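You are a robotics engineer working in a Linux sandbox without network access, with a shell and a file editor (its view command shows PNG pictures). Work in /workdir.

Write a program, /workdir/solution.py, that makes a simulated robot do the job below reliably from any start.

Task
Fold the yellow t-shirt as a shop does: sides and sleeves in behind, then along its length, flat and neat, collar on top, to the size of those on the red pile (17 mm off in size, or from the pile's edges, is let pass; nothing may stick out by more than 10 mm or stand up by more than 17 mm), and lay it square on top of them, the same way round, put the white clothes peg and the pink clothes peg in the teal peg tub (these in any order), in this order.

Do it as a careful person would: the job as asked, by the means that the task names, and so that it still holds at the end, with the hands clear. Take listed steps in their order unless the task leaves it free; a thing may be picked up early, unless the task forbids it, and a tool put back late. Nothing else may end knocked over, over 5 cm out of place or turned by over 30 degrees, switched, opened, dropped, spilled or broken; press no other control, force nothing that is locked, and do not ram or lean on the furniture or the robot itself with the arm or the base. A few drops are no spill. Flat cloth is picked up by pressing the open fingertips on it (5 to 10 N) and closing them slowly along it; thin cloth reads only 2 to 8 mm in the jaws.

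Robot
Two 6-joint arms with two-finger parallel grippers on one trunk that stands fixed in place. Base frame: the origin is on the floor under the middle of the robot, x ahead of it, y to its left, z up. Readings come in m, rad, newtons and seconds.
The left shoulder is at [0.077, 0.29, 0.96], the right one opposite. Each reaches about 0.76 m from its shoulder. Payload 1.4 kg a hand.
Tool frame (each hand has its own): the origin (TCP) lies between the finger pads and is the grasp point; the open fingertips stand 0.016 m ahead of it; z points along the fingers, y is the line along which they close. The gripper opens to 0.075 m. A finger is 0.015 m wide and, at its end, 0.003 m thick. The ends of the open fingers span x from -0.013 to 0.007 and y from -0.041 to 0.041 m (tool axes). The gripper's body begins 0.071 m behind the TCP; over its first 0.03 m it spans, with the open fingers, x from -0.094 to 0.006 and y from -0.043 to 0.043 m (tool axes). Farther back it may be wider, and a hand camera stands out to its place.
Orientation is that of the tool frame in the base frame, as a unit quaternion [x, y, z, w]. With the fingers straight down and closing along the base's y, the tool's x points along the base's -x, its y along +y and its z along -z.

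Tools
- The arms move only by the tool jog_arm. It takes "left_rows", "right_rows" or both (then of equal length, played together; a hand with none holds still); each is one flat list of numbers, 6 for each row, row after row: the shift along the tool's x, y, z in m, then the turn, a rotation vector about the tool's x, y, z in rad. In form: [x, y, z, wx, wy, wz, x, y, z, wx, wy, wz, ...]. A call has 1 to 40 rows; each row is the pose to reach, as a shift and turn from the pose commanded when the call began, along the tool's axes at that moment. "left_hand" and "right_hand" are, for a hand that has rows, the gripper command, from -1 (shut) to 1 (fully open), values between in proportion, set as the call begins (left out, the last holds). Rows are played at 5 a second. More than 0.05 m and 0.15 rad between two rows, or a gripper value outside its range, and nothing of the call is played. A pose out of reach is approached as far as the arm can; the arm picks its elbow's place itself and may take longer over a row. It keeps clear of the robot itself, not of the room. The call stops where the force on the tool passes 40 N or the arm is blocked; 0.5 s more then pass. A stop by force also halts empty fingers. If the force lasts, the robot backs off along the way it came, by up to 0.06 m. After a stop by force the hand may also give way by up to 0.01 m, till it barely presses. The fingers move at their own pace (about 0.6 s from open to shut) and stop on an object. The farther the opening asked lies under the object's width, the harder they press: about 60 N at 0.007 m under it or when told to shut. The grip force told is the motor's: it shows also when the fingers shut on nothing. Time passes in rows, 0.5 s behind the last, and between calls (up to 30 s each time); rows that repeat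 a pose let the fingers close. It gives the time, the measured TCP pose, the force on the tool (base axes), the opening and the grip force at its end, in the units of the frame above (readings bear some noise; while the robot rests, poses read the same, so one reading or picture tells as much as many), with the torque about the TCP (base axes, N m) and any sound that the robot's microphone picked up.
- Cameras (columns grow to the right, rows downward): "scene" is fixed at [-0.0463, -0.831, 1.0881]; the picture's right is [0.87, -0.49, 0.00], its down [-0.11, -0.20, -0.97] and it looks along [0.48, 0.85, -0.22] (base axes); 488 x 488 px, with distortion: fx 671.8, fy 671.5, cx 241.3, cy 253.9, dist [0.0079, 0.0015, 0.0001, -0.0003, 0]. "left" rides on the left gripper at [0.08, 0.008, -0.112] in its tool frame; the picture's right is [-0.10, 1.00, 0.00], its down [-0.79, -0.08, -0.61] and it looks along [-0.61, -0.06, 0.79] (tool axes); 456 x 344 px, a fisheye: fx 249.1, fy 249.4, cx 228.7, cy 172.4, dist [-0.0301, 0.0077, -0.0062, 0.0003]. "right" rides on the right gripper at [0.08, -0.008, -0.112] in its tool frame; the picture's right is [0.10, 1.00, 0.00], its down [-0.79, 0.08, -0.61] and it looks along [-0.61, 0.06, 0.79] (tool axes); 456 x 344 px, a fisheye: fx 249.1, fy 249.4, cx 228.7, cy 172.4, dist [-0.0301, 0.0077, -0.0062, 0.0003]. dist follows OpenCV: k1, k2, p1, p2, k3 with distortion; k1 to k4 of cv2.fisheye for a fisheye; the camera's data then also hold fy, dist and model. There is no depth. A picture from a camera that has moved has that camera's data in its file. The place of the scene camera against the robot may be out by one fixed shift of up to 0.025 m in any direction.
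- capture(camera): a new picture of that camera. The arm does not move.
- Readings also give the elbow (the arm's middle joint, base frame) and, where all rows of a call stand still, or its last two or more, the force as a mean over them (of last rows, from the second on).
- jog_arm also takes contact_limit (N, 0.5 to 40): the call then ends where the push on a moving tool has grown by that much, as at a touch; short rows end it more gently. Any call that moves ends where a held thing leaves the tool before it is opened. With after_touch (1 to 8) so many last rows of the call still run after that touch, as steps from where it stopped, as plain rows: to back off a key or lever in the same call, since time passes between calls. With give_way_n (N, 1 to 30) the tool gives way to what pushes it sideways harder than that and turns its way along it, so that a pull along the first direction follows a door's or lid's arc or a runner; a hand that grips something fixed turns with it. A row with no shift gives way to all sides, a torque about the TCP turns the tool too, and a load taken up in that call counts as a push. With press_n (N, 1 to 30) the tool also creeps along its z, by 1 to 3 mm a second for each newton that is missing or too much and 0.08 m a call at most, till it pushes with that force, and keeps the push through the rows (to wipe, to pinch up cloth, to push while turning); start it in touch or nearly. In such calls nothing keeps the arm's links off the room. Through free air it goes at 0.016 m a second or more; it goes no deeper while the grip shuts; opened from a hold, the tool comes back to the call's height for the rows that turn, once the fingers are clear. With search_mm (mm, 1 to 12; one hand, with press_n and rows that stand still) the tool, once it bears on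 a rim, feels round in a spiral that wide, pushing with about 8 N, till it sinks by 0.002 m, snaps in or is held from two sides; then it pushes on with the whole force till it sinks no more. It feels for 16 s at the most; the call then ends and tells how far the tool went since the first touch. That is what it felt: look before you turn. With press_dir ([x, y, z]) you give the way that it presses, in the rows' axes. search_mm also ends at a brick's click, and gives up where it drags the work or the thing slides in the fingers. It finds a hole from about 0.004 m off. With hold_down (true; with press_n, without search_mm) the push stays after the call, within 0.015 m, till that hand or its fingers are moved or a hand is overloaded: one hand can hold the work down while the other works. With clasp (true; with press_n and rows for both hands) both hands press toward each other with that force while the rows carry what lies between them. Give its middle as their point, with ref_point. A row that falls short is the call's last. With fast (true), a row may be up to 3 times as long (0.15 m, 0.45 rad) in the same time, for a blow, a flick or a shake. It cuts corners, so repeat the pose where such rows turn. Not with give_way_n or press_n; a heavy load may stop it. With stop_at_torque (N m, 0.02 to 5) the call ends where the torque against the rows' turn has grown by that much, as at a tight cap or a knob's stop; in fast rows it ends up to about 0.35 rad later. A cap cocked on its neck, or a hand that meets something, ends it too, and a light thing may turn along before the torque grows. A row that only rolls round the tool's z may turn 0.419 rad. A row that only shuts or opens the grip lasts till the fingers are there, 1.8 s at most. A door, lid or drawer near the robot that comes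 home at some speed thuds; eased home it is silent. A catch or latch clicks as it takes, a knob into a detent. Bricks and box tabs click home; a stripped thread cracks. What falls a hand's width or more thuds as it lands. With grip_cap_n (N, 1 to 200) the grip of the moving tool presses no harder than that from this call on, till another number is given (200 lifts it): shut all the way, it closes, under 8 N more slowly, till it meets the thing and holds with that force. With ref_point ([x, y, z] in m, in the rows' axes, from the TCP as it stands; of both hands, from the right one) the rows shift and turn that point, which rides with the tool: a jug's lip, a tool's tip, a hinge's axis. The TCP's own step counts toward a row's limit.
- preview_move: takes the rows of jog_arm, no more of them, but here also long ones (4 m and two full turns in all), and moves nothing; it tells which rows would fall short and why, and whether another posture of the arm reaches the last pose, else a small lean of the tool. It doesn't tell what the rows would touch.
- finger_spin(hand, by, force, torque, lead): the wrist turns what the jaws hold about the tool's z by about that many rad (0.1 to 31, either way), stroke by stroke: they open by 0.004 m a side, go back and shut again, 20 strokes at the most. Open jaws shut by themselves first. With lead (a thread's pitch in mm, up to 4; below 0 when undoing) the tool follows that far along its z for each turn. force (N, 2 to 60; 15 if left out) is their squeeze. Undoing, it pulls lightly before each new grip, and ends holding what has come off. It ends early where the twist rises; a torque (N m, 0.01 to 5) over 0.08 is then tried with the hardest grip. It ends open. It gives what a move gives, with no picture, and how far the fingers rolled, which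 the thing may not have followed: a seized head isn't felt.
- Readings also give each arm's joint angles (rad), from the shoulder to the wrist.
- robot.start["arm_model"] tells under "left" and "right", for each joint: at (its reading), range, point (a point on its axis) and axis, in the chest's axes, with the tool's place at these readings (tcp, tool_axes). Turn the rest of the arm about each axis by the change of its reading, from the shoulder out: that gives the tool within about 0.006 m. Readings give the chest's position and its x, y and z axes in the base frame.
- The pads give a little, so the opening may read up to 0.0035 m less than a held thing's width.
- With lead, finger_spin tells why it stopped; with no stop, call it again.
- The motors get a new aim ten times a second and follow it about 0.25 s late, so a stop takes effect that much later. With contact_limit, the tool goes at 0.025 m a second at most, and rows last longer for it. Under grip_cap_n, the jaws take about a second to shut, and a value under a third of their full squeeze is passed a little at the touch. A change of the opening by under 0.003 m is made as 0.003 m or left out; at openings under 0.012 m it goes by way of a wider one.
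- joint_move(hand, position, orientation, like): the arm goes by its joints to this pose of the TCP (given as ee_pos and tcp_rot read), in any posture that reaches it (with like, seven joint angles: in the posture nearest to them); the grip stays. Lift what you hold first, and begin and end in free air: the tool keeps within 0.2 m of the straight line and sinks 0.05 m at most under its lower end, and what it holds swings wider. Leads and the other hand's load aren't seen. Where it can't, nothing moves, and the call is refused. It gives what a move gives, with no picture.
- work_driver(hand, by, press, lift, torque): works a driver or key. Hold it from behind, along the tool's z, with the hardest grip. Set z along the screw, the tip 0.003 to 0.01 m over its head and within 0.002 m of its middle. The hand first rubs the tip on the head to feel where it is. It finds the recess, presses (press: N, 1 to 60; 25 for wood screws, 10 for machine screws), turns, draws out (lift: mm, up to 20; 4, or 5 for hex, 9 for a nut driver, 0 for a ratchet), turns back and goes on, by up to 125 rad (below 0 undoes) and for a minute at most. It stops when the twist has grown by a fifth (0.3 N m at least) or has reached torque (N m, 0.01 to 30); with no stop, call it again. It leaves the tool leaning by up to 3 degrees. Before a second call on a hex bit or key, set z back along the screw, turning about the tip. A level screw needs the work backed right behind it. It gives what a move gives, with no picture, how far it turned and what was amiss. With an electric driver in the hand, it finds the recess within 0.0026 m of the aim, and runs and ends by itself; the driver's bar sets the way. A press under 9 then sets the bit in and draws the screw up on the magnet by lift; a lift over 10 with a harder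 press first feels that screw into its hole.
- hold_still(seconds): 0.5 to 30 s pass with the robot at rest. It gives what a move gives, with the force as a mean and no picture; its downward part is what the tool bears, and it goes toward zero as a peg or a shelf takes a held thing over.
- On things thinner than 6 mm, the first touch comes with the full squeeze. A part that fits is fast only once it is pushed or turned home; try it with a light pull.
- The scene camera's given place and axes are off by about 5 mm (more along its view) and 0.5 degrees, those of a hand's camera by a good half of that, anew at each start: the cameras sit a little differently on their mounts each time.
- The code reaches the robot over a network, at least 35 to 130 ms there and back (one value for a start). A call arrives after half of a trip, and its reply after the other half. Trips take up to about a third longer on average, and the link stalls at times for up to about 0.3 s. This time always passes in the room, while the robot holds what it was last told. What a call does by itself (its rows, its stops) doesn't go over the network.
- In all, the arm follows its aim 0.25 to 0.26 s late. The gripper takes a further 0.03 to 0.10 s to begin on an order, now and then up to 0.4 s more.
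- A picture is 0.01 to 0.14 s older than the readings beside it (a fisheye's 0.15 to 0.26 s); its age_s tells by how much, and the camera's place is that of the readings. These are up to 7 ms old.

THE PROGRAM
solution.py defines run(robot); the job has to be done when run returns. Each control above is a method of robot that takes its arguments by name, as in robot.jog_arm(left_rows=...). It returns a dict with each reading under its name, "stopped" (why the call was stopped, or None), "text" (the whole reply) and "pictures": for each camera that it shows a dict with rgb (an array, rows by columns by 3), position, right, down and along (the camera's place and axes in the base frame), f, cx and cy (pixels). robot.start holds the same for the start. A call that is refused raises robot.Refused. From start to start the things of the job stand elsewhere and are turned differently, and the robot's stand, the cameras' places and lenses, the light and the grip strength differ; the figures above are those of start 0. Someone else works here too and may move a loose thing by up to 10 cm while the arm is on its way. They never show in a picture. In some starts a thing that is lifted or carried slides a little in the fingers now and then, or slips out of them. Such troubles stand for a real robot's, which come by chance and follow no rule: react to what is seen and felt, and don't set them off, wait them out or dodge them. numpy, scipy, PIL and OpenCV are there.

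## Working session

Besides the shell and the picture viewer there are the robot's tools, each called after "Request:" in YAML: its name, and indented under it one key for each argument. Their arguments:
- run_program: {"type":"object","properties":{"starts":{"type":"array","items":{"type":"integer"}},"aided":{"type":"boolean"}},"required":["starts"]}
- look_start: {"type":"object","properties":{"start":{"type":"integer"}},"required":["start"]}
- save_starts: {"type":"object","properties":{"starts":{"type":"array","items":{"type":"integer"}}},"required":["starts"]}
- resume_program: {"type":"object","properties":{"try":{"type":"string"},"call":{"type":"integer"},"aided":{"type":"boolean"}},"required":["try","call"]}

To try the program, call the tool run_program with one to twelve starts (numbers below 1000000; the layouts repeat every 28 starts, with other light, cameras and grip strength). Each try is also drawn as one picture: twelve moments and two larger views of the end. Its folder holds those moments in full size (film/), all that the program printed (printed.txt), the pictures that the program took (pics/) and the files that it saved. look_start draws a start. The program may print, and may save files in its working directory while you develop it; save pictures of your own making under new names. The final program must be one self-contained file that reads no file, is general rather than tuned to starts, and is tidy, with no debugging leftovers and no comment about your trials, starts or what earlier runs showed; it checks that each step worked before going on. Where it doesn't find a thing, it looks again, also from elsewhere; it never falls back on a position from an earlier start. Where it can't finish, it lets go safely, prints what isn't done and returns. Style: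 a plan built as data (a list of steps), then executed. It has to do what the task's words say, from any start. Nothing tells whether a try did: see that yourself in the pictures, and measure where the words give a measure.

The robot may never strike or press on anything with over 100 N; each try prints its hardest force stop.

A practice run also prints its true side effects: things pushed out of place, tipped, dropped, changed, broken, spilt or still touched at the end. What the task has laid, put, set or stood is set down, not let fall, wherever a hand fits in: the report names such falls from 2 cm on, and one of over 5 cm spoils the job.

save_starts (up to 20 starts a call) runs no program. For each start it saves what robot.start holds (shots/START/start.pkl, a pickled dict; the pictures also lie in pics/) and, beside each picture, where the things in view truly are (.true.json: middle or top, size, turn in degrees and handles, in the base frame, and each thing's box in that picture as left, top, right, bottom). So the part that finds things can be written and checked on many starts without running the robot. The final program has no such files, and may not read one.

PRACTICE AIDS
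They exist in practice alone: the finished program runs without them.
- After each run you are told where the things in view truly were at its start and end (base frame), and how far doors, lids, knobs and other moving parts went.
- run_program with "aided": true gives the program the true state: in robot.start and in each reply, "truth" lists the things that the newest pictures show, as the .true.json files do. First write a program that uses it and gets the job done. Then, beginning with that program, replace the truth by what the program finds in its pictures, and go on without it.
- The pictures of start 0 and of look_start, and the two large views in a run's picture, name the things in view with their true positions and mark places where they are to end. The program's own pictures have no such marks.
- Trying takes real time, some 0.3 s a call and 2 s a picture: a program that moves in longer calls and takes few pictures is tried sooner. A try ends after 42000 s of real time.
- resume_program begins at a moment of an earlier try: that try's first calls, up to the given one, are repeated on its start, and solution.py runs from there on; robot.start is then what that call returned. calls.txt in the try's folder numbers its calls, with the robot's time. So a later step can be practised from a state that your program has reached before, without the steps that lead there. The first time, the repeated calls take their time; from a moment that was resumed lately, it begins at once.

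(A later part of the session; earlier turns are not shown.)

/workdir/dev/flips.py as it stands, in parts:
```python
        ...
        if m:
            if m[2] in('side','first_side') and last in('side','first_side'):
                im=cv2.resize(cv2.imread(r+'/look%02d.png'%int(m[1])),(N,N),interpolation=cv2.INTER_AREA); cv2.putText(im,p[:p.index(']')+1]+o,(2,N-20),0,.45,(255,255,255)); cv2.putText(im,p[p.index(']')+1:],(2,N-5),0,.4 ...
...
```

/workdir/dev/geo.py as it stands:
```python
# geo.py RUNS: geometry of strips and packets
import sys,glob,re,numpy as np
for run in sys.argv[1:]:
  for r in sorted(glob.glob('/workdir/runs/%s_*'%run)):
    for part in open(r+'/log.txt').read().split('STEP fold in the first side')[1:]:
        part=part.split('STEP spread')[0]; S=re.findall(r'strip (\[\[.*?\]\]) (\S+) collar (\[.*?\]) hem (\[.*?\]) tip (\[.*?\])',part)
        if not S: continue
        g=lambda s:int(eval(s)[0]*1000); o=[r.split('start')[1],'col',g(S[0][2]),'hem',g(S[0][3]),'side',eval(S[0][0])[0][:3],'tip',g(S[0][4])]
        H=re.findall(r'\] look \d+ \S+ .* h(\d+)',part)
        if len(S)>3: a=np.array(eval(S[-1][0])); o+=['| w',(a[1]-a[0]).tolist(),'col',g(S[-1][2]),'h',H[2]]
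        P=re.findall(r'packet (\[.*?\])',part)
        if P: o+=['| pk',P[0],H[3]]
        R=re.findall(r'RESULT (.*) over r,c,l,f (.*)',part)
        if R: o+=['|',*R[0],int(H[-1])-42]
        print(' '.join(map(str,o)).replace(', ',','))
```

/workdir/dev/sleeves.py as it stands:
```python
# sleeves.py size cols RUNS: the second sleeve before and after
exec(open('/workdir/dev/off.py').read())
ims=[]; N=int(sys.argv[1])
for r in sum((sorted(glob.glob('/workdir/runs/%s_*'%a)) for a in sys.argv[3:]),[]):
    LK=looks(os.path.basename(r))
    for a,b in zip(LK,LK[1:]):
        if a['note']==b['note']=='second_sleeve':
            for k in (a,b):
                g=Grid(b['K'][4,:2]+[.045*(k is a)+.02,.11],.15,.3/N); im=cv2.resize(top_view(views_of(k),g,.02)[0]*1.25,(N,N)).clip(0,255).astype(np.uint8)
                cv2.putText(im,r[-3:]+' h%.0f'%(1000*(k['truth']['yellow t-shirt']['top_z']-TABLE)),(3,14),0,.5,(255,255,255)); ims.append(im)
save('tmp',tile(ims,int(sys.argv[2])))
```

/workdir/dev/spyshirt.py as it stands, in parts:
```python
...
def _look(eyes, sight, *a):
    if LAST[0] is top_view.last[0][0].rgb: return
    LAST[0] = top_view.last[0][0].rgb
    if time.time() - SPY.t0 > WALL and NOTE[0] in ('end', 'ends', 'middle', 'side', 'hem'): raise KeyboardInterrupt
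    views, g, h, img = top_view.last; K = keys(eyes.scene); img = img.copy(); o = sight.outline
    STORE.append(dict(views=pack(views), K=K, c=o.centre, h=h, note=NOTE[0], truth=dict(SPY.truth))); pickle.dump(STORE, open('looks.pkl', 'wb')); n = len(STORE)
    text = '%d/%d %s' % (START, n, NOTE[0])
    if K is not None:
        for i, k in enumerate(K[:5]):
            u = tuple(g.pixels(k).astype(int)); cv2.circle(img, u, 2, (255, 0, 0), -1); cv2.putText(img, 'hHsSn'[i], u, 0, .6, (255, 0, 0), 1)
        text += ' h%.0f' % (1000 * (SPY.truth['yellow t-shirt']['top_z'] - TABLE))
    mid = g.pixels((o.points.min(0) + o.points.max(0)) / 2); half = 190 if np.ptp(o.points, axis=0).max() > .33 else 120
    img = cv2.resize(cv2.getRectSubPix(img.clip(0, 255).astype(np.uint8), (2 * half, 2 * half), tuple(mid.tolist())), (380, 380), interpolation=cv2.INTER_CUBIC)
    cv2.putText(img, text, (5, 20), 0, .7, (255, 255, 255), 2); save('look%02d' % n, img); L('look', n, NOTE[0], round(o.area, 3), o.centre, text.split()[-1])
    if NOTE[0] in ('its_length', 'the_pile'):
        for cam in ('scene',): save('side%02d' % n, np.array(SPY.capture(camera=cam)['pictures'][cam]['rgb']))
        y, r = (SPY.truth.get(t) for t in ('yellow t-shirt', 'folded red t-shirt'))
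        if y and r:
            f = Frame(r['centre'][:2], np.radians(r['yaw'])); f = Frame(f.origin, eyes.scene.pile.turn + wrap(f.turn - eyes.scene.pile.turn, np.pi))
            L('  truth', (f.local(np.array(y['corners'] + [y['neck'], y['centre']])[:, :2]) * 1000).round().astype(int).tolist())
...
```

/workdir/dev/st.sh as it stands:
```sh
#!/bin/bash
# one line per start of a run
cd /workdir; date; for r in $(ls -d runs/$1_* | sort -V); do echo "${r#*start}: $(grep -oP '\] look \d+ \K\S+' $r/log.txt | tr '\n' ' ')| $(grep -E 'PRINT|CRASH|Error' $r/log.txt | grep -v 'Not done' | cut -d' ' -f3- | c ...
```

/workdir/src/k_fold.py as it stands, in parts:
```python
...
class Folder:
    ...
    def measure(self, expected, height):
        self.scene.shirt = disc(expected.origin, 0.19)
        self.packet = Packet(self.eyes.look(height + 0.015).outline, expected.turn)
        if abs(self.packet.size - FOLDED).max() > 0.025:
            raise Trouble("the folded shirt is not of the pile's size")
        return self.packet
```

Request:
run_program:
  starts: [176,177,180,182,184,185,188,189,190,191,192,193]
  aided: true

```text
start 176: the program ran to its end; ended at 559 s after 359 calls; force stops 0; side effects: none; picture: runs/050_start176/film.png
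truly, at the start (base frame, m): yellow t-shirt middle [0.507, 0.295, 0.766], its own corners (two of the hem, then the upper outer ends) [[0.521, 0.282, 0.741], [0.511, 0.348, 0.741], [0.504, 0.39, 0.745], [0.541, 0.202, 0.741]], the middle of its top edge [0.549, 0.402, 0.741], 24% lying open; white clothes peg middle [0.318, 0.006, 0.748], turned -90.0 degrees; teal peg tub top [0.336, -0.217, 0.744], turned -102.0 degrees; pink clothes peg middle [0.44, 0.005, 0.748], turned -2.0 degrees; teal peg tub middle [0.336, -0.217, 0.76], turned -102.0 degrees
truly, at the end (base frame, m): yellow t-shirt middle [0.479, 0.225, 0.76], its own corners (two of the hem, then the upper outer ends) [[0.565, 0.089, 0.765], [0.552, 0.128, 0.744], [0.542, 0.18, 0.777], [0.472, 0.251, 0.788]], the middle of its top edge [0.505, 0.254, 0.793], 24% lying open; white clothes peg middle [0.411, -0.252, 0.748], turned 149.0 degrees; teal peg tub top [0.336, -0.217, 0.744], turned -102.0 degrees; pink clothes peg middle [0.397, -0.15, 0.748], turned -67.0 degrees; folded red t-shirt middle [0.567, -0.151, 0.771], turned -90.0 degrees; folded red t-shirt middle [0.565, -0.149, 0.75], turned -93.0 degrees
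truly, parts that move: top dark chest of drawers dark drawer slides from 0 (shut) to 313 (open) mm: 0 at the start, 0 to 0 on the way, 0 at the end

start 177: the program ran to its end; ended at 620 s after 415 calls; force stops 0; side effects: tee is still touched; picture: runs/050_start177/film.png
truly, at the start (base frame, m): yellow t-shirt middle [0.552, 0.088, 0.766], its own corners (two of the hem, then the upper outer ends) [[0.565, 0.075, 0.741], [0.556, 0.141, 0.741], [0.549, 0.183, 0.745], [0.585, -0.005, 0.741]], the middle of its top edge [0.595, 0.195, 0.741], 24% lying open; white clothes peg middle [0.383, -0.105, 0.748], turned 130.0 degrees; teal peg tub top [0.412, -0.34, 0.744], turned -101.0 degrees; pink clothes peg middle [0.362, -0.227, 0.748], turned 34.0 degrees; teal peg tub middle [0.412, -0.34, 0.76], turned -101.0 degrees; folded red t-shirt middle [0.614, -0.169, 0.771], turned -86.0 degrees; folded red t-shirt middle [0.615, -0.164, 0.75], turned -89.0 degrees
truly, at the end (base frame, m): yellow t-shirt middle [0.237, -0.446, 0.916], its own corners (two of the hem, then the upper outer ends) [[0.189, -0.384, 0.76], [0.206, -0.366, 0.783], [0.232, -0.532, 0.92], [0.277, -0.385, 0.856]], the middle of its top edge [0.308, -0.448, 0.966], 13% lying open; white clothes peg middle [0.583, -0.351, 0.748], turned 149.0 degrees; teal peg tub top [0.412, -0.34, 0.744], turned -101.0 degrees; pink clothes peg middle [0.362, -0.227, 0.748], turned 34.0 degrees; teal peg tub middle [0.412, -0.34, 0.76], turned -101.0 degrees

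start 180: the program ran to its end; ended at 599 s after 393 calls; force stops 0; side effects: none; picture: runs/050_start180/film.png
truly, at the start (base frame, m): yellow t-shirt middle [0.492, 0.261, 0.766], its own corners (two of the hem, then the upper outer ends) [[0.511, 0.261, 0.741], [0.46, 0.304, 0.741], [0.427, 0.33, 0.745], [0.579, 0.214, 0.741]], the middle of its top edge [0.453, 0.369, 0.741], 24% lying open; white clothes peg middle [0.396, 0.067, 0.748], turned 21.0 degrees; teal peg tub top [0.37, -0.201, 0.744], turned -126.0 degrees; pink clothes peg middle [0.365, -0.018, 0.748], turned -23.0 degrees; teal peg tub middle [0.37, -0.201, 0.76], turned -126.0 degrees; folded red t-shirt middle [0.626, -0.048, 0.771], turned -96.0 degrees; folded red t-shirt middle [0.624, -0.05, 0.75], turned -99.0 degrees
truly, at the end (base frame, m): yellow t-shirt middle [0.567, 0.281, 0.756], its own corners (two of the hem, then the upper outer ends) [[0.608, 0.52, 0.746], [0.411, 0.296, 0.742], [0.715, 0.11, 0.748], [0.517, 0.426, 0.751]], the middle of its top edge [0.555, 0.202, 0.774], 36% lying open; white clothes peg middle [0.587, -0.218, 0.748], turned 38.0 degrees; teal peg tub top [0.37, -0.201, 0.744], turned -126.0 degrees; pink clothes peg middle [0.495, -0.226, 0.748], turned -118.0 degrees; folded red t-shirt middle [0.626, -0.048, 0.771], turned -96.0 degrees; folded red t-shirt middle [0.624, -0.05, 0.75], turned -99.0 degrees
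truly, parts that move: top dark chest of drawers dark drawer slides from 0 (shut) to 313 (open) mm: 0 at the start, 0 to 0 on the way, 0 at the end

start 182: the program ran to its end; ended at 566 s after 352 calls; force stops 0; side effects: none; picture: runs/050_start182/film.png
truly, at the start (base frame, m): yellow t-shirt middle [0.422, 0.18, 0.766], its own corners (two of the hem, then the upper outer ends) [[0.44, 0.183, 0.741], [0.381, 0.214, 0.741], [0.344, 0.233, 0.745], [0.517, 0.152, 0.741]], the middle of its top edge [0.361, 0.277, 0.741], 24% lying open; white clothes peg middle [0.463, -0.109, 0.748], turned -86.0 degrees; pink clothes peg middle [0.522, -0.187, 0.748], turned 41.0 degrees; folded red t-shirt middle [0.628, 0.047, 0.771], turned -14.0 degrees
truly, at the end (base frame, m): yellow t-shirt middle [0.456, 0.464, 0.746], its own corners (two of the hem, then the upper outer ends) [[0.666, 0.514, 0.742], [0.56, 0.69, 0.756], [0.409, 0.42, 0.753], [0.466, 0.226, 0.749]], the middle of its top edge [0.271, 0.393, 0.742], 73% lying open; white clothes peg middle [0.592, -0.132, 0.748], turned 170.0 degrees; teal peg tub top [0.626, -0.247, 0.744], turned -52.0 degrees; pink clothes peg middle [0.522, -0.187, 0.748], turned 41.0 degrees; folded red t-shirt middle [0.628, 0.047, 0.771], turned -14.0 degrees; folded red t-shirt middle [0.626, 0.043, 0.75], turned -17.0 degrees

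start 184: the program ran to its end; ended at 539 s after 342 calls; force stops 0; side effects: none; picture: runs/050_start184/film.png
truly, at the start (base frame, m): yellow t-shirt middle [0.414, 0.307, 0.766], its own corners (two of the hem, then the upper outer ends) [[0.43, 0.316, 0.741], [0.364, 0.327, 0.741], [0.322, 0.334, 0.745], [0.512, 0.311, 0.741]], the middle of its top edge [0.325, 0.381, 0.741], 24% lying open; white clothes peg middle [0.463, 0.005, 0.748], turned -65.0 degrees; teal peg tub top [0.609, -0.17, 0.744], turned -30.0 degrees; pink clothes peg middle [0.491, -0.089, 0.748], turned 30.0 degrees
truly, at the end (base frame, m): yellow t-shirt middle [0.403, 0.292, 0.746], its own corners (two of the hem, then the upper outer ends) [[0.328, 0.546, 0.742], [0.515, 0.455, 0.742], [0.58, 0.144, 0.742], [0.369, 0.194, 0.747]], the middle of its top edge [0.336, 0.106, 0.752], 79% lying open; white clothes peg middle [0.634, -0.089, 0.748], turned -160.0 degrees; teal peg tub top [0.608, -0.172, 0.744], turned -29.0 degrees; pink clothes peg middle [0.515, -0.131, 0.748], turned 89.0 degrees

start 185: the program ran to its end; ended at 705 s after 431 calls; force stops 0; side effects: none; picture: runs/050_start185/film.png
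truly, at the start (base frame, m): yellow t-shirt middle [0.428, 0.175, 0.766], its own corners (two of the hem, then the upper outer ends) [[0.444, 0.185, 0.741], [0.378, 0.193, 0.741], [0.336, 0.198, 0.745], [0.526, 0.182, 0.741]], the middle of its top edge [0.337, 0.245, 0.741], 24% lying open; white clothes peg middle [0.378, -0.042, 0.748], turned -168.0 degrees; teal peg tub top [0.61, -0.239, 0.744], turned -77.0 degrees; pink clothes peg middle [0.5, -0.202, 0.748], turned -152.0 degrees; teal peg tub middle [0.61, -0.239, 0.76], turned -77.0 degrees
truly, at the end (base frame, m): yellow t-shirt middle [0.402, 0.344, 0.757], its own corners (two of the hem, then the upper outer ends) [[0.438, 0.421, 0.742], [0.449, 0.521, 0.742], [0.537, 0.394, 0.747], [0.403, 0.327, 0.762]], the middle of its top edge [0.367, 0.39, 0.771], 33% lying open; white clothes peg middle [0.599, -0.123, 0.748], turned -146.0 degrees; teal peg tub top [0.61, -0.239, 0.744], turned -77.0 degrees; pink clothes peg middle [0.5, -0.202, 0.748], turned -152.0 degrees; folded red t-shirt middle [0.666, 0.056, 0.771], turned -21.0 degrees; folded red t-shirt middle [0.663, 0.055, 0.75], turned -24.0 degrees

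start 188: the program ran to its end; ended at 561 s after 335 calls; force stops 0; side effects: none; picture: runs/050_start188/film.png
truly, at the start (base frame, m): yellow t-shirt middle [0.534, 0.133, 0.766], its own corners (two of the hem, then the upper outer ends) [[0.553, 0.13, 0.741], [0.506, 0.179, 0.741], [0.477, 0.209, 0.745], [0.615, 0.076, 0.741]], the middle of its top edge [0.507, 0.245, 0.741], 24% lying open; white clothes peg middle [0.283, -0.176, 0.748], turned 86.0 degrees; teal peg tub top [0.327, -0.292, 0.744], turned 103.0 degrees; pink clothes peg middle [0.372, -0.088, 0.748], turned -104.0 degrees; teal peg tub middle [0.327, -0.292, 0.76], turned 103.0 degrees; folded red t-shirt middle [0.58, -0.114, 0.771], turned -61.0 degrees; folded red t-shirt middle [0.576, -0.116, 0.75], turned -64.0 degrees
truly, at the end (base frame, m): yellow t-shirt middle [0.446, 0.236, 0.746], its own corners (two of the hem, then the upper outer ends) [[0.591, 0.426, 0.742], [0.408, 0.464, 0.748], [0.465, 0.135, 0.754], [0.611, 0.104, 0.742]], the middle of its top edge [0.356, 0.062, 0.742], 70% lying open; white clothes peg middle [0.283, -0.176, 0.748], turned 86.0 degrees; teal peg tub top [0.327, -0.292, 0.744], turned 103.0 degrees; pink clothes peg middle [0.584, -0.321, 0.748], turned -146.0 degrees; folded red t-shirt middle [0.58, -0.114, 0.771], turned -61.0 degrees; folded red t-shirt middle [0.576, -0.116, 0.75], turned -64.0 degrees; teal peg tub middle [0.327, -0.292, 0.76], turned 103.0 degrees
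truly, parts that move: top dark chest of drawers dark drawer slides from 0 (shut) to 313 (open) mm: 0 at the start, 0 to 0 on the way, 0 at the end

start 189: the program ran to its end; ended at 573 s after 370 calls; force stops 0; side effects: none; picture: runs/050_start189/film.png
truly, at the start (base frame, m): yellow t-shirt middle [0.456, 0.114, 0.766], its own corners (two of the hem, then the upper outer ends) [[0.471, 0.102, 0.741], [0.458, 0.168, 0.741], [0.45, 0.209, 0.745], [0.494, 0.023, 0.741]], the middle of its top edge [0.495, 0.223, 0.741], 24% lying open; white clothes peg middle [0.365, -0.126, 0.748], turned -116.0 degrees; teal peg tub top [0.35, -0.314, 0.744], turned -94.0 degrees; pink clothes peg middle [0.339, -0.209, 0.748], turned 16.0 degrees; teal peg tub middle [0.35, -0.314, 0.76], turned -94.0 degrees; folded red t-shirt middle [0.566, -0.133, 0.771], turned -61.0 degrees; folded red t-shirt middle [0.563, -0.135, 0.75], turned -63.0 degrees
truly, at the end (base frame, m): yellow t-shirt middle [0.55, -0.127, 0.798], its own corners (two of the hem, then the upper outer ends) [[0.595, -0.055, 0.784], [0.609, -0.116, 0.792], [0.553, -0.124, 0.796], [0.635, -0.121, 0.792]], the middle of its top edge [0.659, -0.084, 0.783], 28% lying open; white clothes peg middle [0.362, -0.322, 0.752], turned 83.0 degrees; teal peg tub top [0.343, -0.313, 0.744], turned -93.0 degrees; pink clothes peg middle [0.329, -0.321, 0.752], turned -93.0 degrees; teal peg tub middle [0.343, -0.313, 0.76], turned -93.0 degrees
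truly, parts that move: top dark chest of drawers dark drawer slides from 0 (shut) to 313 (open) mm: 0 at the start, 0 to 0 on the way, 0 at the end

start 190: the program ran to its end; ended at 773 s after 472 calls; force stops 0; side effects: none; picture: runs/050_start190/film.png
truly, at the start (base frame, m): yellow t-shirt middle [0.589, 0.332, 0.766], its own corners (two of the hem, then the upper outer ends) [[0.606, 0.325, 0.741], [0.575, 0.384, 0.741], [0.554, 0.421, 0.745], [0.652, 0.256, 0.741]], the middle of its top edge [0.593, 0.447, 0.741], 24% lying open; white clothes peg middle [0.379, 0.014, 0.748], turned 8.0 degrees; teal peg tub top [0.386, -0.145, 0.744], turned -107.0 degrees; pink clothes peg middle [0.491, 0.056, 0.748], turned 32.0 degrees; teal peg tub middle [0.386, -0.145, 0.76], turned -107.0 degrees
truly, at the end (base frame, m): yellow t-shirt middle [0.508, 0.27, 0.762], its own corners (two of the hem, then the upper outer ends) [[0.676, 0.192, 0.762], [0.505, 0.306, 0.77], [0.48, 0.289, 0.772], [0.525, 0.273, 0.79]], the middle of its top edge [0.55, 0.275, 0.787], 23% lying open; white clothes peg middle [0.455, -0.204, 0.748], turned -107.0 degrees; teal peg tub top [0.386, -0.145, 0.744], turned -107.0 degrees; pink clothes peg middle [0.444, -0.066, 0.748], turned -50.0 degrees
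truly, parts that move: top dark chest of drawers dark drawer slides from 0 (shut) to 313 (open) mm: 0 at the start, 0 to 0 on the way, 0 at the end

start 191: the program ran to its end; ended at 560 s after 360 calls; force stops 1, the hardest at 74 N; side effects: none; picture: runs/050_start191/film.png
truly, at the start (base frame, m): yellow t-shirt middle [0.576, 0.036, 0.766], its own corners (two of the hem, then the upper outer ends) [[0.595, 0.036, 0.741], [0.544, 0.079, 0.741], [0.511, 0.105, 0.745], [0.663, -0.011, 0.741]], the middle of its top edge [0.537, 0.144, 0.741], 24% lying open; white clothes peg middle [0.392, -0.195, 0.748], turned -123.0 degrees; teal peg tub top [0.46, -0.412, 0.744], turned -92.0 degrees; pink clothes peg middle [0.342, -0.341, 0.748], turned -23.0 degrees; teal peg tub middle [0.46, -0.412, 0.76], turned -92.0 degrees; folded red t-shirt middle [0.618, -0.213, 0.771], turned -82.0 degrees; folded red t-shirt middle [0.618, -0.204, 0.75], turned -84.0 degrees
truly, at the end (base frame, m): yellow t-shirt middle [0.452, 0.154, 0.757], its own corners (two of the hem, then the upper outer ends) [[0.541, 0.017, 0.744], [0.436, -0.059, 0.753], [0.438, 0.238, 0.749], [0.484, 0.249, 0.76]], the middle of its top edge [0.517, 0.246, 0.76], 28% lying open; white clothes peg middle [0.595, -0.409, 0.748], turned 145.0 degrees; teal peg tub top [0.46, -0.412, 0.744], turned -92.0 degrees; pink clothes peg middle [0.745, -0.009, 0.748], turned 54.0 degrees; folded red t-shirt middle [0.618, -0.213, 0.771], turned -82.0 degrees; folded red t-shirt middle [0.618, -0.204, 0.75], turned -84.0 degrees; teal peg tub middle [0.46, -0.412, 0.76], turned -92.0 degrees
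truly, parts that move: top dark chest of drawers dark drawer slides from 0 (shut) to 313 (open) mm: 0 at the start, 0 to 0 on the way, 0 at the end

start 192: the program ran to its end; ended at 592 s after 356 calls; force stops 0; side effects: none; picture: runs/050_start192/film.png
truly, at the start (base frame, m): yellow t-shirt middle [0.603, 0.07, 0.766], its own corners (two of the hem, then the upper outer ends) [[0.622, 0.071, 0.741], [0.568, 0.11, 0.741], [0.533, 0.134, 0.745], [0.693, 0.029, 0.741]], the middle of its top edge [0.556, 0.175, 0.741], 24% lying open; white clothes peg middle [0.494, -0.101, 0.748], turned -68.0 degrees; teal peg tub top [0.454, -0.288, 0.744], turned -66.0 degrees; pink clothes peg middle [0.418, -0.145, 0.748], turned 150.0 degrees; teal peg tub middle [0.454, -0.288, 0.76], turned -66.0 degrees
truly, at the end (base frame, m): yellow t-shirt middle [0.591, 0.199, 0.746], its own corners (two of the hem, then the upper outer ends) [[0.419, 0.017, 0.742], [0.376, 0.333, 0.749], [0.666, 0.441, 0.757], [0.692, -0.031, 0.75]], the middle of its top edge [0.582, 0.203, 0.747], 72% lying open; white clothes peg middle [0.588, -0.363, 0.748], turned -143.0 degrees; teal peg tub top [0.454, -0.288, 0.744], turned -66.0 degrees; pink clothes peg middle [0.382, -0.381, 0.748], turned 149.0 degrees; teal peg tub middle [0.454, -0.288, 0.76], turned -66.0 degrees; folded red t-shirt middle [0.678, -0.182, 0.771], turned -100.0 degrees; folded red t-shirt middle [0.676, -0.183, 0.75], turned -103.0 degrees

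start 193: the program ran to its end; ended at 657 s after 398 calls; force stops 0; side effects: none; picture: runs/050_start193/film.png
truly, at the start (base frame, m): yellow t-shirt middle [0.54, 0.303, 0.766], its own corners (two of the hem, then the upper outer ends) [[0.555, 0.291, 0.741], [0.54, 0.356, 0.741], [0.529, 0.397, 0.745], [0.582, 0.213, 0.741]], the middle of its top edge [0.573, 0.413, 0.741], 24% lying open; white clothes peg middle [0.323, 0.061, 0.748], turned 61.0 degrees; teal peg tub top [0.387, -0.203, 0.744], turned -97.0 degrees; pink clothes peg middle [0.355, -0.1, 0.748], turned 172.0 degrees; teal peg tub middle [0.387, -0.203, 0.76], turned -97.0 degrees; folded red t-shirt middle [0.592, -0.079, 0.771], turned -84.0 degrees; folded red t-shirt middle [0.593, -0.072, 0.75], turned -87.0 degrees
truly, at the end (base frame, m): yellow t-shirt middle [0.403, 0.18, 0.758], its own corners (two of the hem, then the upper outer ends) [[0.509, 0.306, 0.754], [0.483, 0.229, 0.766], [0.372, 0.05, 0.741], [0.393, 0.309, 0.746]], the middle of its top edge [0.402, 0.185, 0.779], 34% lying open; white clothes peg middle [0.643, -0.229, 0.748], turned 39.0 degrees; teal peg tub top [0.387, -0.203, 0.744], turned -97.0 degrees; pink clothes peg middle [0.355, -0.1, 0.748], turned 172.0 degrees; brass oil cup middle [0.37, 0.775, 0.758], turned 180.0 degrees
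truly, parts that move: top dark chest of drawers dark drawer slides from 0 (shut) to 313 (open) mm: 0 at the start, 0 to 0 on the way, 0 at the end
```

```bash
cd /workdir && bash dev/st.sh 050 | sed 's/second_sleeve/2s/g; s/first_side/1s/g; s/the_pile/P/g; s/its_length/L/g; s/fold in the first side: the//g; s/the folded shirt//g' | cut -c1-330; python3 dev/geo.py 050; grep MOVED runs/050*/log.txt | cut -c10-140; python3 dev/sleeves.py 220 8 050
```

```text
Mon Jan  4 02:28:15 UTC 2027
176: the_shirt end ends hem side side 1s 2s 2s L P P P P P | lay it on the pile:  does not lie square on the pile;wall; stops 0 [2097|559|c359]
177: the_shirt end end end ends hem side side 1s 2s 2s L P P P P P | lay it on the pile:  does not lie square on the pile;spread the shirt: the yellow shirt is not to be seen; stops 0 [2549|620|c415]
180: the_shirt end ends side side side 1s 2s 2s L P P the_shirt end ends | lay it on the pile: the fingers did not get hold of the shirt;lay it on the pile: the fingers did not get hold of the shirt;lay it on the pile: the fingers did not get hold of the shirt;wall; stops 0 [2034|599|c393]
182: the_shirt end end ends side side side 1s end ends end ends side |  shirt lies twisted;wall; stops 0 [2055|566|c352]
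184: the_shirt end end end ends end ends ends end ends hem side side | wall; stops 0 [2018|539|c342]
185: the_shirt end end end ends end ends side side end ends side 1s 2s 2s L P P P P P | lay it on the pile:  does not lie square on the pile;wall; stops 0 [2713|705|c431]
188: the_shirt end end end end end end ends hem side 1s side 1s |  first side is not folded neatly; first side is not folded neatly;wall; stops 0 [2062|561|c335]
189: the_shirt end ends hem side side 1s 2s 2s L P P P P P | Done.; stops 0 [1837|573|c370]
190: the_shirt end ends hem side end end ends side side side side 1s 2s 2s L P P P P P | lay it on the pile:  does not lie square on the pile;wall; stops 0 [2687|772|c472]
191: the_shirt end ends end ends side side 1s 2s 2s L P P P P P | lay it on the pile:  is not of the pile's size;wall; stops 1 [2190|560|c360]
192: the_shirt end ends side 1s side end end ends end end ends end |  first side is not folded neatly; shirt lies twisted;wall; stops 0 [2023|592|c356]
193: the_shirt end ends hem side side 1s side end ends hem side side 1s 2s 2s L |  first side is not folded neatly; shirt lies twisted;fold it along its length:  is not of the pile's size;wall; stops 0 [2407|657|c398]
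176 col 5 hem -142 side [-150,-153,-155] tip -239 | w [161,166,171,172,173,174] col 6 h 35 | pk [0.183,0.234] 43 | [198,229] [8,1] -0.075 [25,3,1,15] 41
177 col 3 hem -151 side [-158,-160,-162] tip -244 | w [164,171,177,184,183,188] col 6 h 44 | pk [0.186,0.232] 44 | [190,208] [24,5] -0.182 [32,2,-13,19] 59
180 col 1 hem -154 side [-159,-159,-159] tip -237 | w [155,159,160,170,177,191] col 6 h 42 | pk [0.205,0.235] 40
185 col 1 hem -139 side [-146,-153,-153] tip -236 | w [159,168,176,175,176,179] col 6 h 39 | pk [0.192,0.226] 42 | [202,215] [6,15] -0.035 [17,10,2,-9] 53
188 col 9 hem -171 side [-173,-172,-163] tip -237
188 col 32 hem -155 side [-155,-154,-148] tip -216
189 col 1 hem -156 side [-159,-159,-161] tip -240 | w [172,170,175,185,177,189] col 10 h 40 | pk [0.185,0.226] 46 | [182,219] [-8,5] -0.075 [-6,6,8,5] 48
190 col 9 hem -148 side [-149,-150,-150] tip -228 | w [159,166,185,181,174,168] col 6 h 53 | pk [0.197,0.222] 44 | [214,216] [8,9] -0.032 [24,6,9,-3] 43
191 col -3 hem -162 side [-165,-165,-169] tip -239 | w [159,168,176,182,192,190] col 13 h 59 | pk [0.196,0.218] 48
192 col 10 hem -211 side [-213,-207,-194] tip -231
193 col -6 hem -118 side [-132,-141,-148] tip -241
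193 col 4 hem -156 side [-159,-161,-161] tip -237 | w [163,168,171,176,191,192] col 10 h 49 | pk [0.191,0.202] 53
start189/log.txt:[1831|562|c363]    MOVED teal peg tub [0.349, -0.314, 0.76] [0.343, -0.313, 0.76]
start190/log.txt:[2345|687|c414]    MOVED folded red t-shirt [0.609, -0.1, 0.771] [0.603, -0.112, 0.771]
```

View /workdir/pics/tmp.png

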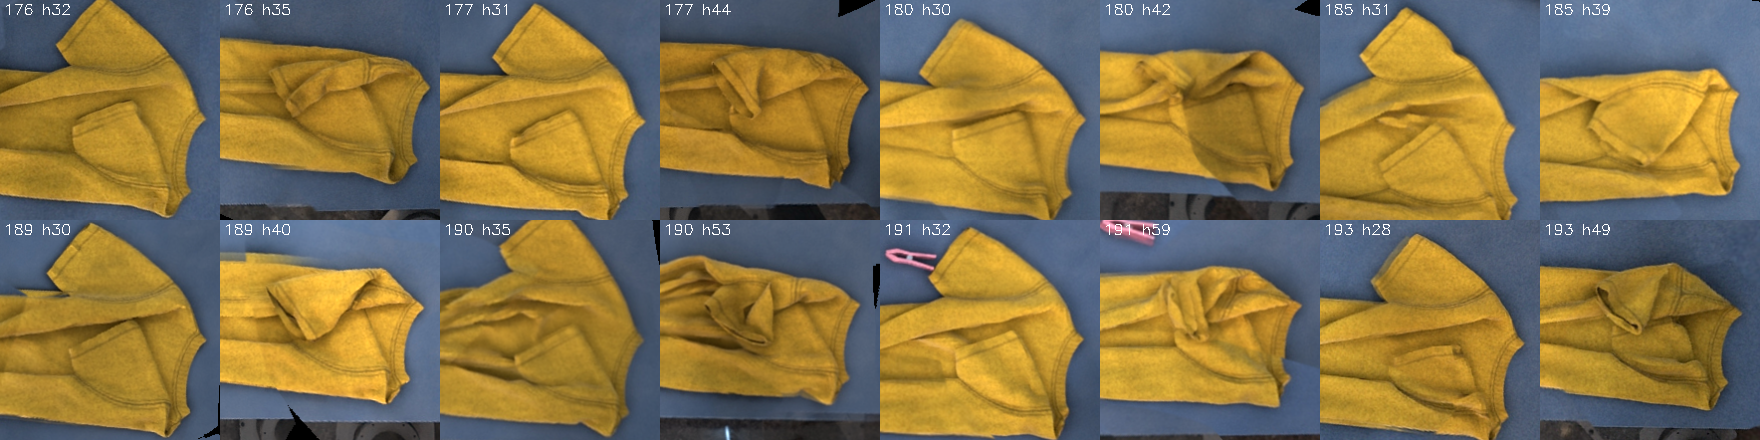

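```bash
cd /workdir && python3 dev/sleeves.py 180 10 046 047 048; for r in runs/04[789]_* runs/050*; do echo -n "${r#runs/} "; sed -n '/STEP fold in the second sleeve/,/open from/p' $r/log.txt | grep -E "course|pinch|follow" | cut -d' ' -f4- | tr '\n' ' ' | sed 's/\.0//g' | cut -c1-130; echo; done | grep course
```

```text
047_start140 course l 28 36 0.2  pinch True [2] [[3, 2, -3]] follow True [2] [[-2, 1, -2]] 
047_start141 course l 28 35 0.1  pinch True [3.1] [[7, 3, -1]] follow True [2.9] [[-1, -2, -1]] 
047_start142 course l 29 30 0.1  pinch True [1.9] [[4, 2, 1]] follow True [1.9] [[-1, -3, -1]] 
047_start143 course l 27 31 0.1  pinch True [3.2] [[7, 3, 1]] follow True [2.8] [[-1, 0, -1]] 
047_start144 course l 26 30 0.1  pinch True [1.6] [[6, 2, 2]] follow True [1.3] [[-3, -0, -2]] course l 27 32 0.1  pinch True [2] [[9, 2, 3]] f
047_start146 course l 30 47 0.3  pinch True [1.9] [[1, -0, -0]] follow True [1.6] [[-1, 0, -0]] 
047_start147 course l 28 33 0.1  pinch True [2.9] [[3, 5, 0]] follow True [2.7] [[-3, 1, -3]] 
047_start148 course l 29 36 0.1  pinch True [1.9] [[4, 0, -1]] follow True [1.9] [[-1, -1, -0]] 
047_start150 course l 29 34 0.2  pinch True [1.8] [[2, 4, -2]] follow True [1.8] [[-3, 1, -4]] 
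047_start151 course l 30 41 0.3  pinch True [2.7] [[7, 2, 3]] follow True [2.6] [[2, -0, 2]] course l 30 44 0.3  pinch True [2.6] [[8, 2, 4]] f
047_start153 course l 27 32 0.1  pinch True [2.2] [[7, 2, 2]] follow True [2.2] [[-4, -1, -2]] 
048_start154 course l 28 45 1.1  pinch True [2.5] [[5, 2, 3]] follow True [2.3] [[1, -0, 0]] 
048_start156 course l 28 34 1.2  pinch True [1.9] [[6, 3, 3]] follow True [1.9] [[-3, 1, -1]] 
048_start157 course l 28 38 1.1  pinch True [2.5] [[7, 1, 4]] follow True [2.3] [[4, -2, 2]] 
048_start159 course l 28 36 1.4  pinch True [2.2] [[4, 4, -0]] follow True [2] [[-1, 2, 0]] 
048_start160 course l 26 30 1.4  pinch True [2.2] [[6, 3, -1]] follow True [2.2] [[-4, -0, -2]] 
048_start161 course l 27 31 1.4  pinch True [2.1] [[2, 4, -4]] follow True [2.1] [[-2, -0, -0]] 
048_start163 course l 27 30 1.4  pinch True [2.3] [[6, 4, 1]] follow True [2.3] [[-2, 2, -1]] 
048_start164 course l 29 37 1.3  pinch True [2.8] [[4, 3, 1]] follow True [2.5] [[-2, 1, -2]] 
048_start165 course l 29 34 1.2  pinch True [3.2] [[7, 0, 2]] follow True [3.1] [[-7, -1, -5]] 
048_start166 course l 28 36 1.4  pinch True [2.4] [[2, 3, -1]] follow True [2] [[-2, 2, -1]] 
048_start167 course l 30 36 1.1  pinch True [2.5] [[2, 3, -0]] follow True [2.3] [[-2, 3, -2]] 
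049_start168 course l 26 32 1.4  pinch True [2.5] [[8, 4, -1]] follow True [2.2] [[-2, -0, -1]] 
049_start169 course l 27 34 1.1  pinch True [2.6] [[8, 3, -0]] follow True [2.4] [[-2, -1, -2]] 
049_start171 course l 27 32 1.3  pinch True [1.6] [[5, 5, 0]] follow True [1.6] [[-2, 3, -2]] 
049_start172 course l 26 32 1.4  pinch True [1.5] [[11, 1, 4]] follow True [1.5] [[-2, -0, -2]] 
049_start174 course l 28 38 1.4  pinch True [2.7] [[1, -2, 2]] follow True [2.4] [[-2, 0, -0]] 
049_start175 course l 28 33 1.3  pinch True [2.1] [[9, 5, 1]] follow True [1.9] [[-3, 1, -2]] 
049_start178 course l 28 33 1.2  pinch True [2.5] [[3, 3, -2]] follow True [2.5] [[-2, 0, -1]] 
049_start179 course l 29 39 1.1  pinch True [2.6] [[4, 2, 2]] follow True [2.6] [[3, -1, 2]] 
049_start181 course l 26 30 1.3  pinch True [3] [[5, 0, 1]] follow True [2.1] [[-2, 1, -1]] 
049_start187 course l 28 37 1.4  pinch True [2.3] [[4, 3, 0]] follow True [2.3] [[-2, -0, -0]] 
050_start176 course l 29 34 1.3  pinch True [2.3] [[3, 2, -2]] follow True [2.3] [[-2, 2, -1]] 
050_start177 course l 29 32 1.4  pinch True [1.2] [[8, 2, 2]] follow True [1.2] [[-2, 2, -0]] 
050_start180 course l 27 28 1.1  pinch True [2.2] [[4, 4, -1]] follow True [2.2] [[-3, 0, -0]] 
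050_start185 course l 31 43 1.1  pinch True [1.8] [[9, 2, 5]] follow True [1.8] [[-2, -0, -2]] 
050_start189 course l 29 41 1.3  pinch True [2] [[-0, 4, -4]] follow True [1.6] [[-3, 3, -0]] 
050_start190 course l 30 40 1.3  pinch True [3.5] [[5, -0, 2]] follow True [3.2] [[-2, 2, -1]] 
050_start191 course l 29 33 1.3  pinch True [2.7] [[6, 3, -0]] follow True [2.3] [[-1, 2, -1]] 
050_start193 course l 28 31 1.4  pinch True [2.6] [[7, 1, 1]] follow True [2.6] [[-5, -2, -2]] 
```

View /workdir/pics/tmp.png

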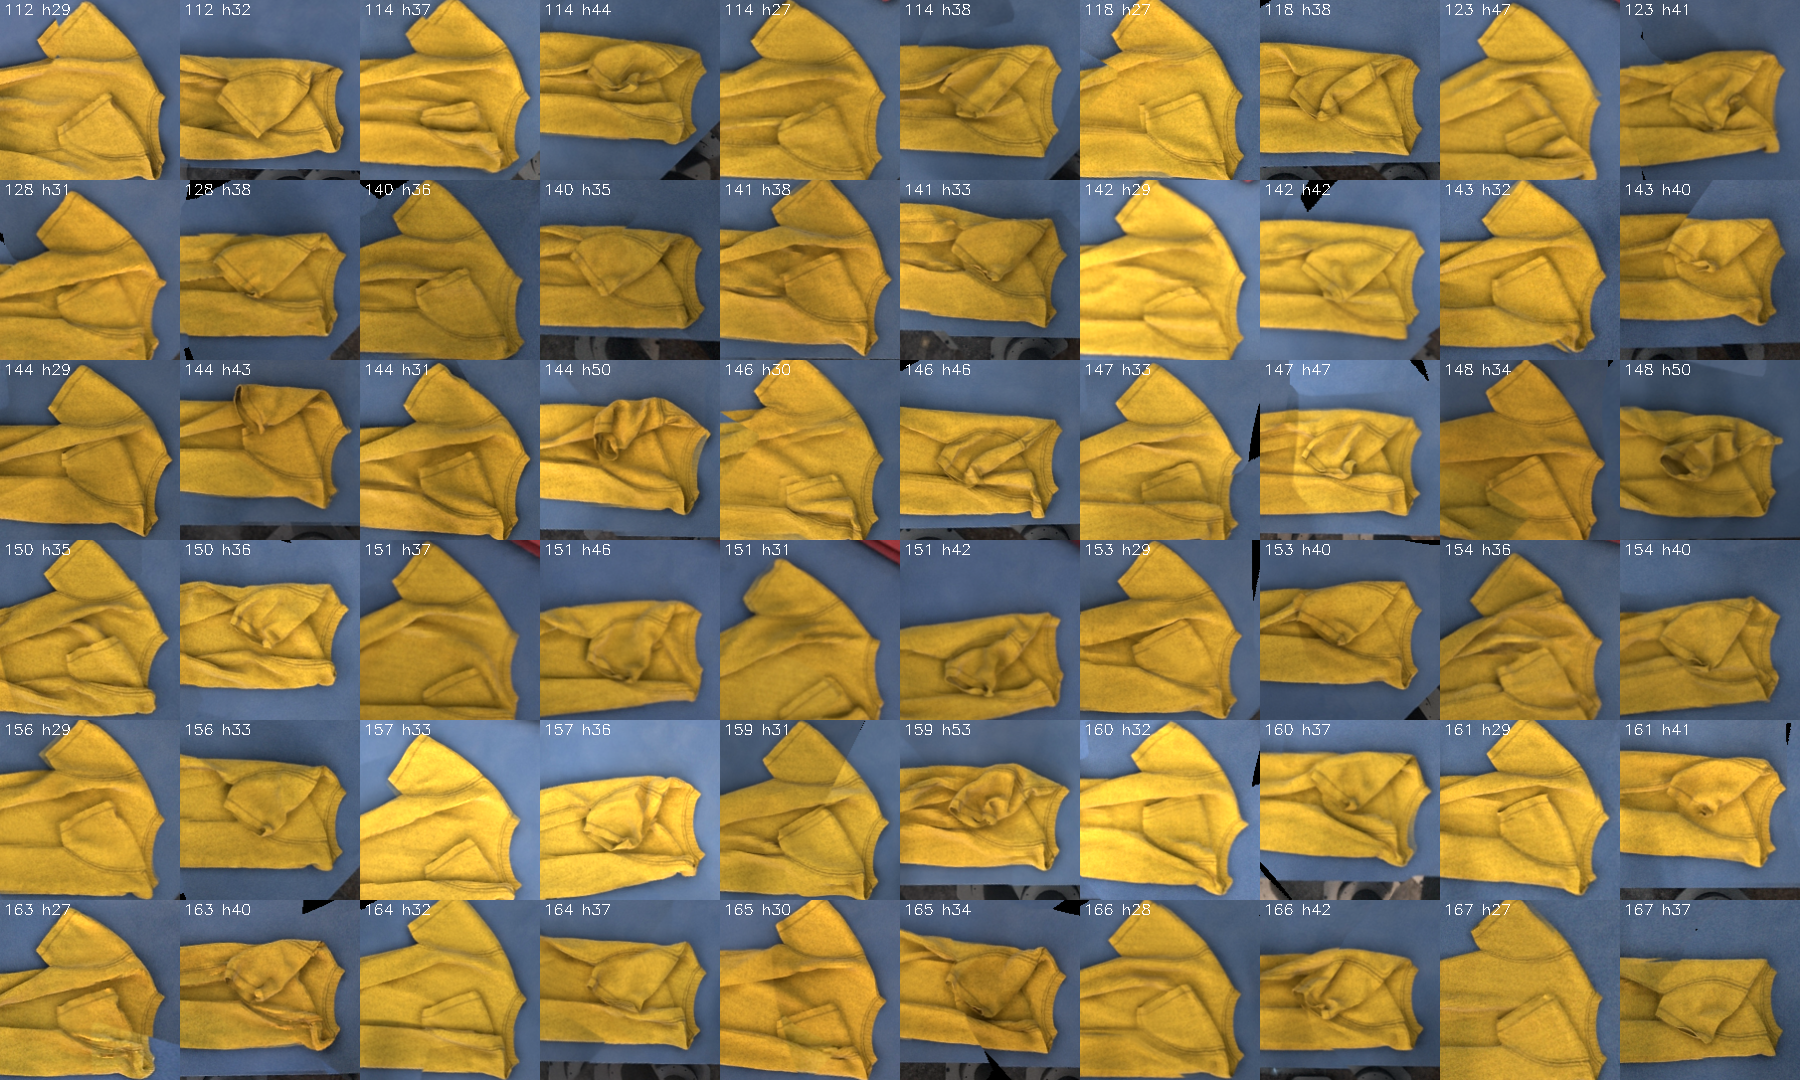

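```bash
cd /workdir; ls; ls src; wc -l src/*; ls runs | tail -15; ls dev
```

```text
__pycache__
dev
old
pics
runs
shots
solution.py
src
start0
a_geometry.py
b_camera.py
c_motion.py
d_survey.py
e_planner.py
f_shapes.py
g_scene.py
h_hands.py
i_sight.py
j_spread.py
k_fold.py
l_stack.py
m_pegs.py
y_plan.py
   228 src/a_geometry.py
   140 src/b_camera.py
   193 src/c_motion.py
   186 src/d_survey.py
   205 src/e_planner.py
   132 src/f_shapes.py
   122 src/g_scene.py
   106 src/h_hands.py
   127 src/i_sight.py
   212 src/j_spread.py
   130 src/k_fold.py
   153 src/l_stack.py
   107 src/m_pegs.py
    56 src/y_plan.py
  2097 total
049_start179
049_start181
049_start187
050_start176
050_start177
050_start180
050_start182
050_start184
050_start185
050_start188
050_start189
050_start190
050_start191
050_start192
050_start193
at.sh
b.sh
ba.py
ba2.py
build.sh
cal
cal0.pkl
cal13.pkl
cal7.pkl
cal9.pkl
cam.py
chain.py
corners.py
dry.py
ds.py
e1.py
e2.py
e3.py
e4.py
e5.py
e6.py
e7.py
ed.py
ends.py
feat.py
fit2.py
fitclimb.py
flips.py
folds.py
geo.py
grips.py
held.py
hooks.py
kin.py
lay.py
lays.py
len.py
lenplan.py
mock.py
mock2.py
off.py
oldhands.py
pleat.py
policy.py
raw.py
res.py
rows.py
scene
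sheet.py
show.sh
sleeves.py
spyon.py
spyshirt.py
st.sh
stiff.py
summ.py
sv
v.sh
why.py
x1.py
x10.py
x11.py
x12.py
x13.py
x14.py
x15.py
x16.py
x17.py
x18.py
x2.py
x3.py
x4.py
x5.py
x6.py
x7.py
x8.py
x9.py
xlib.py
```

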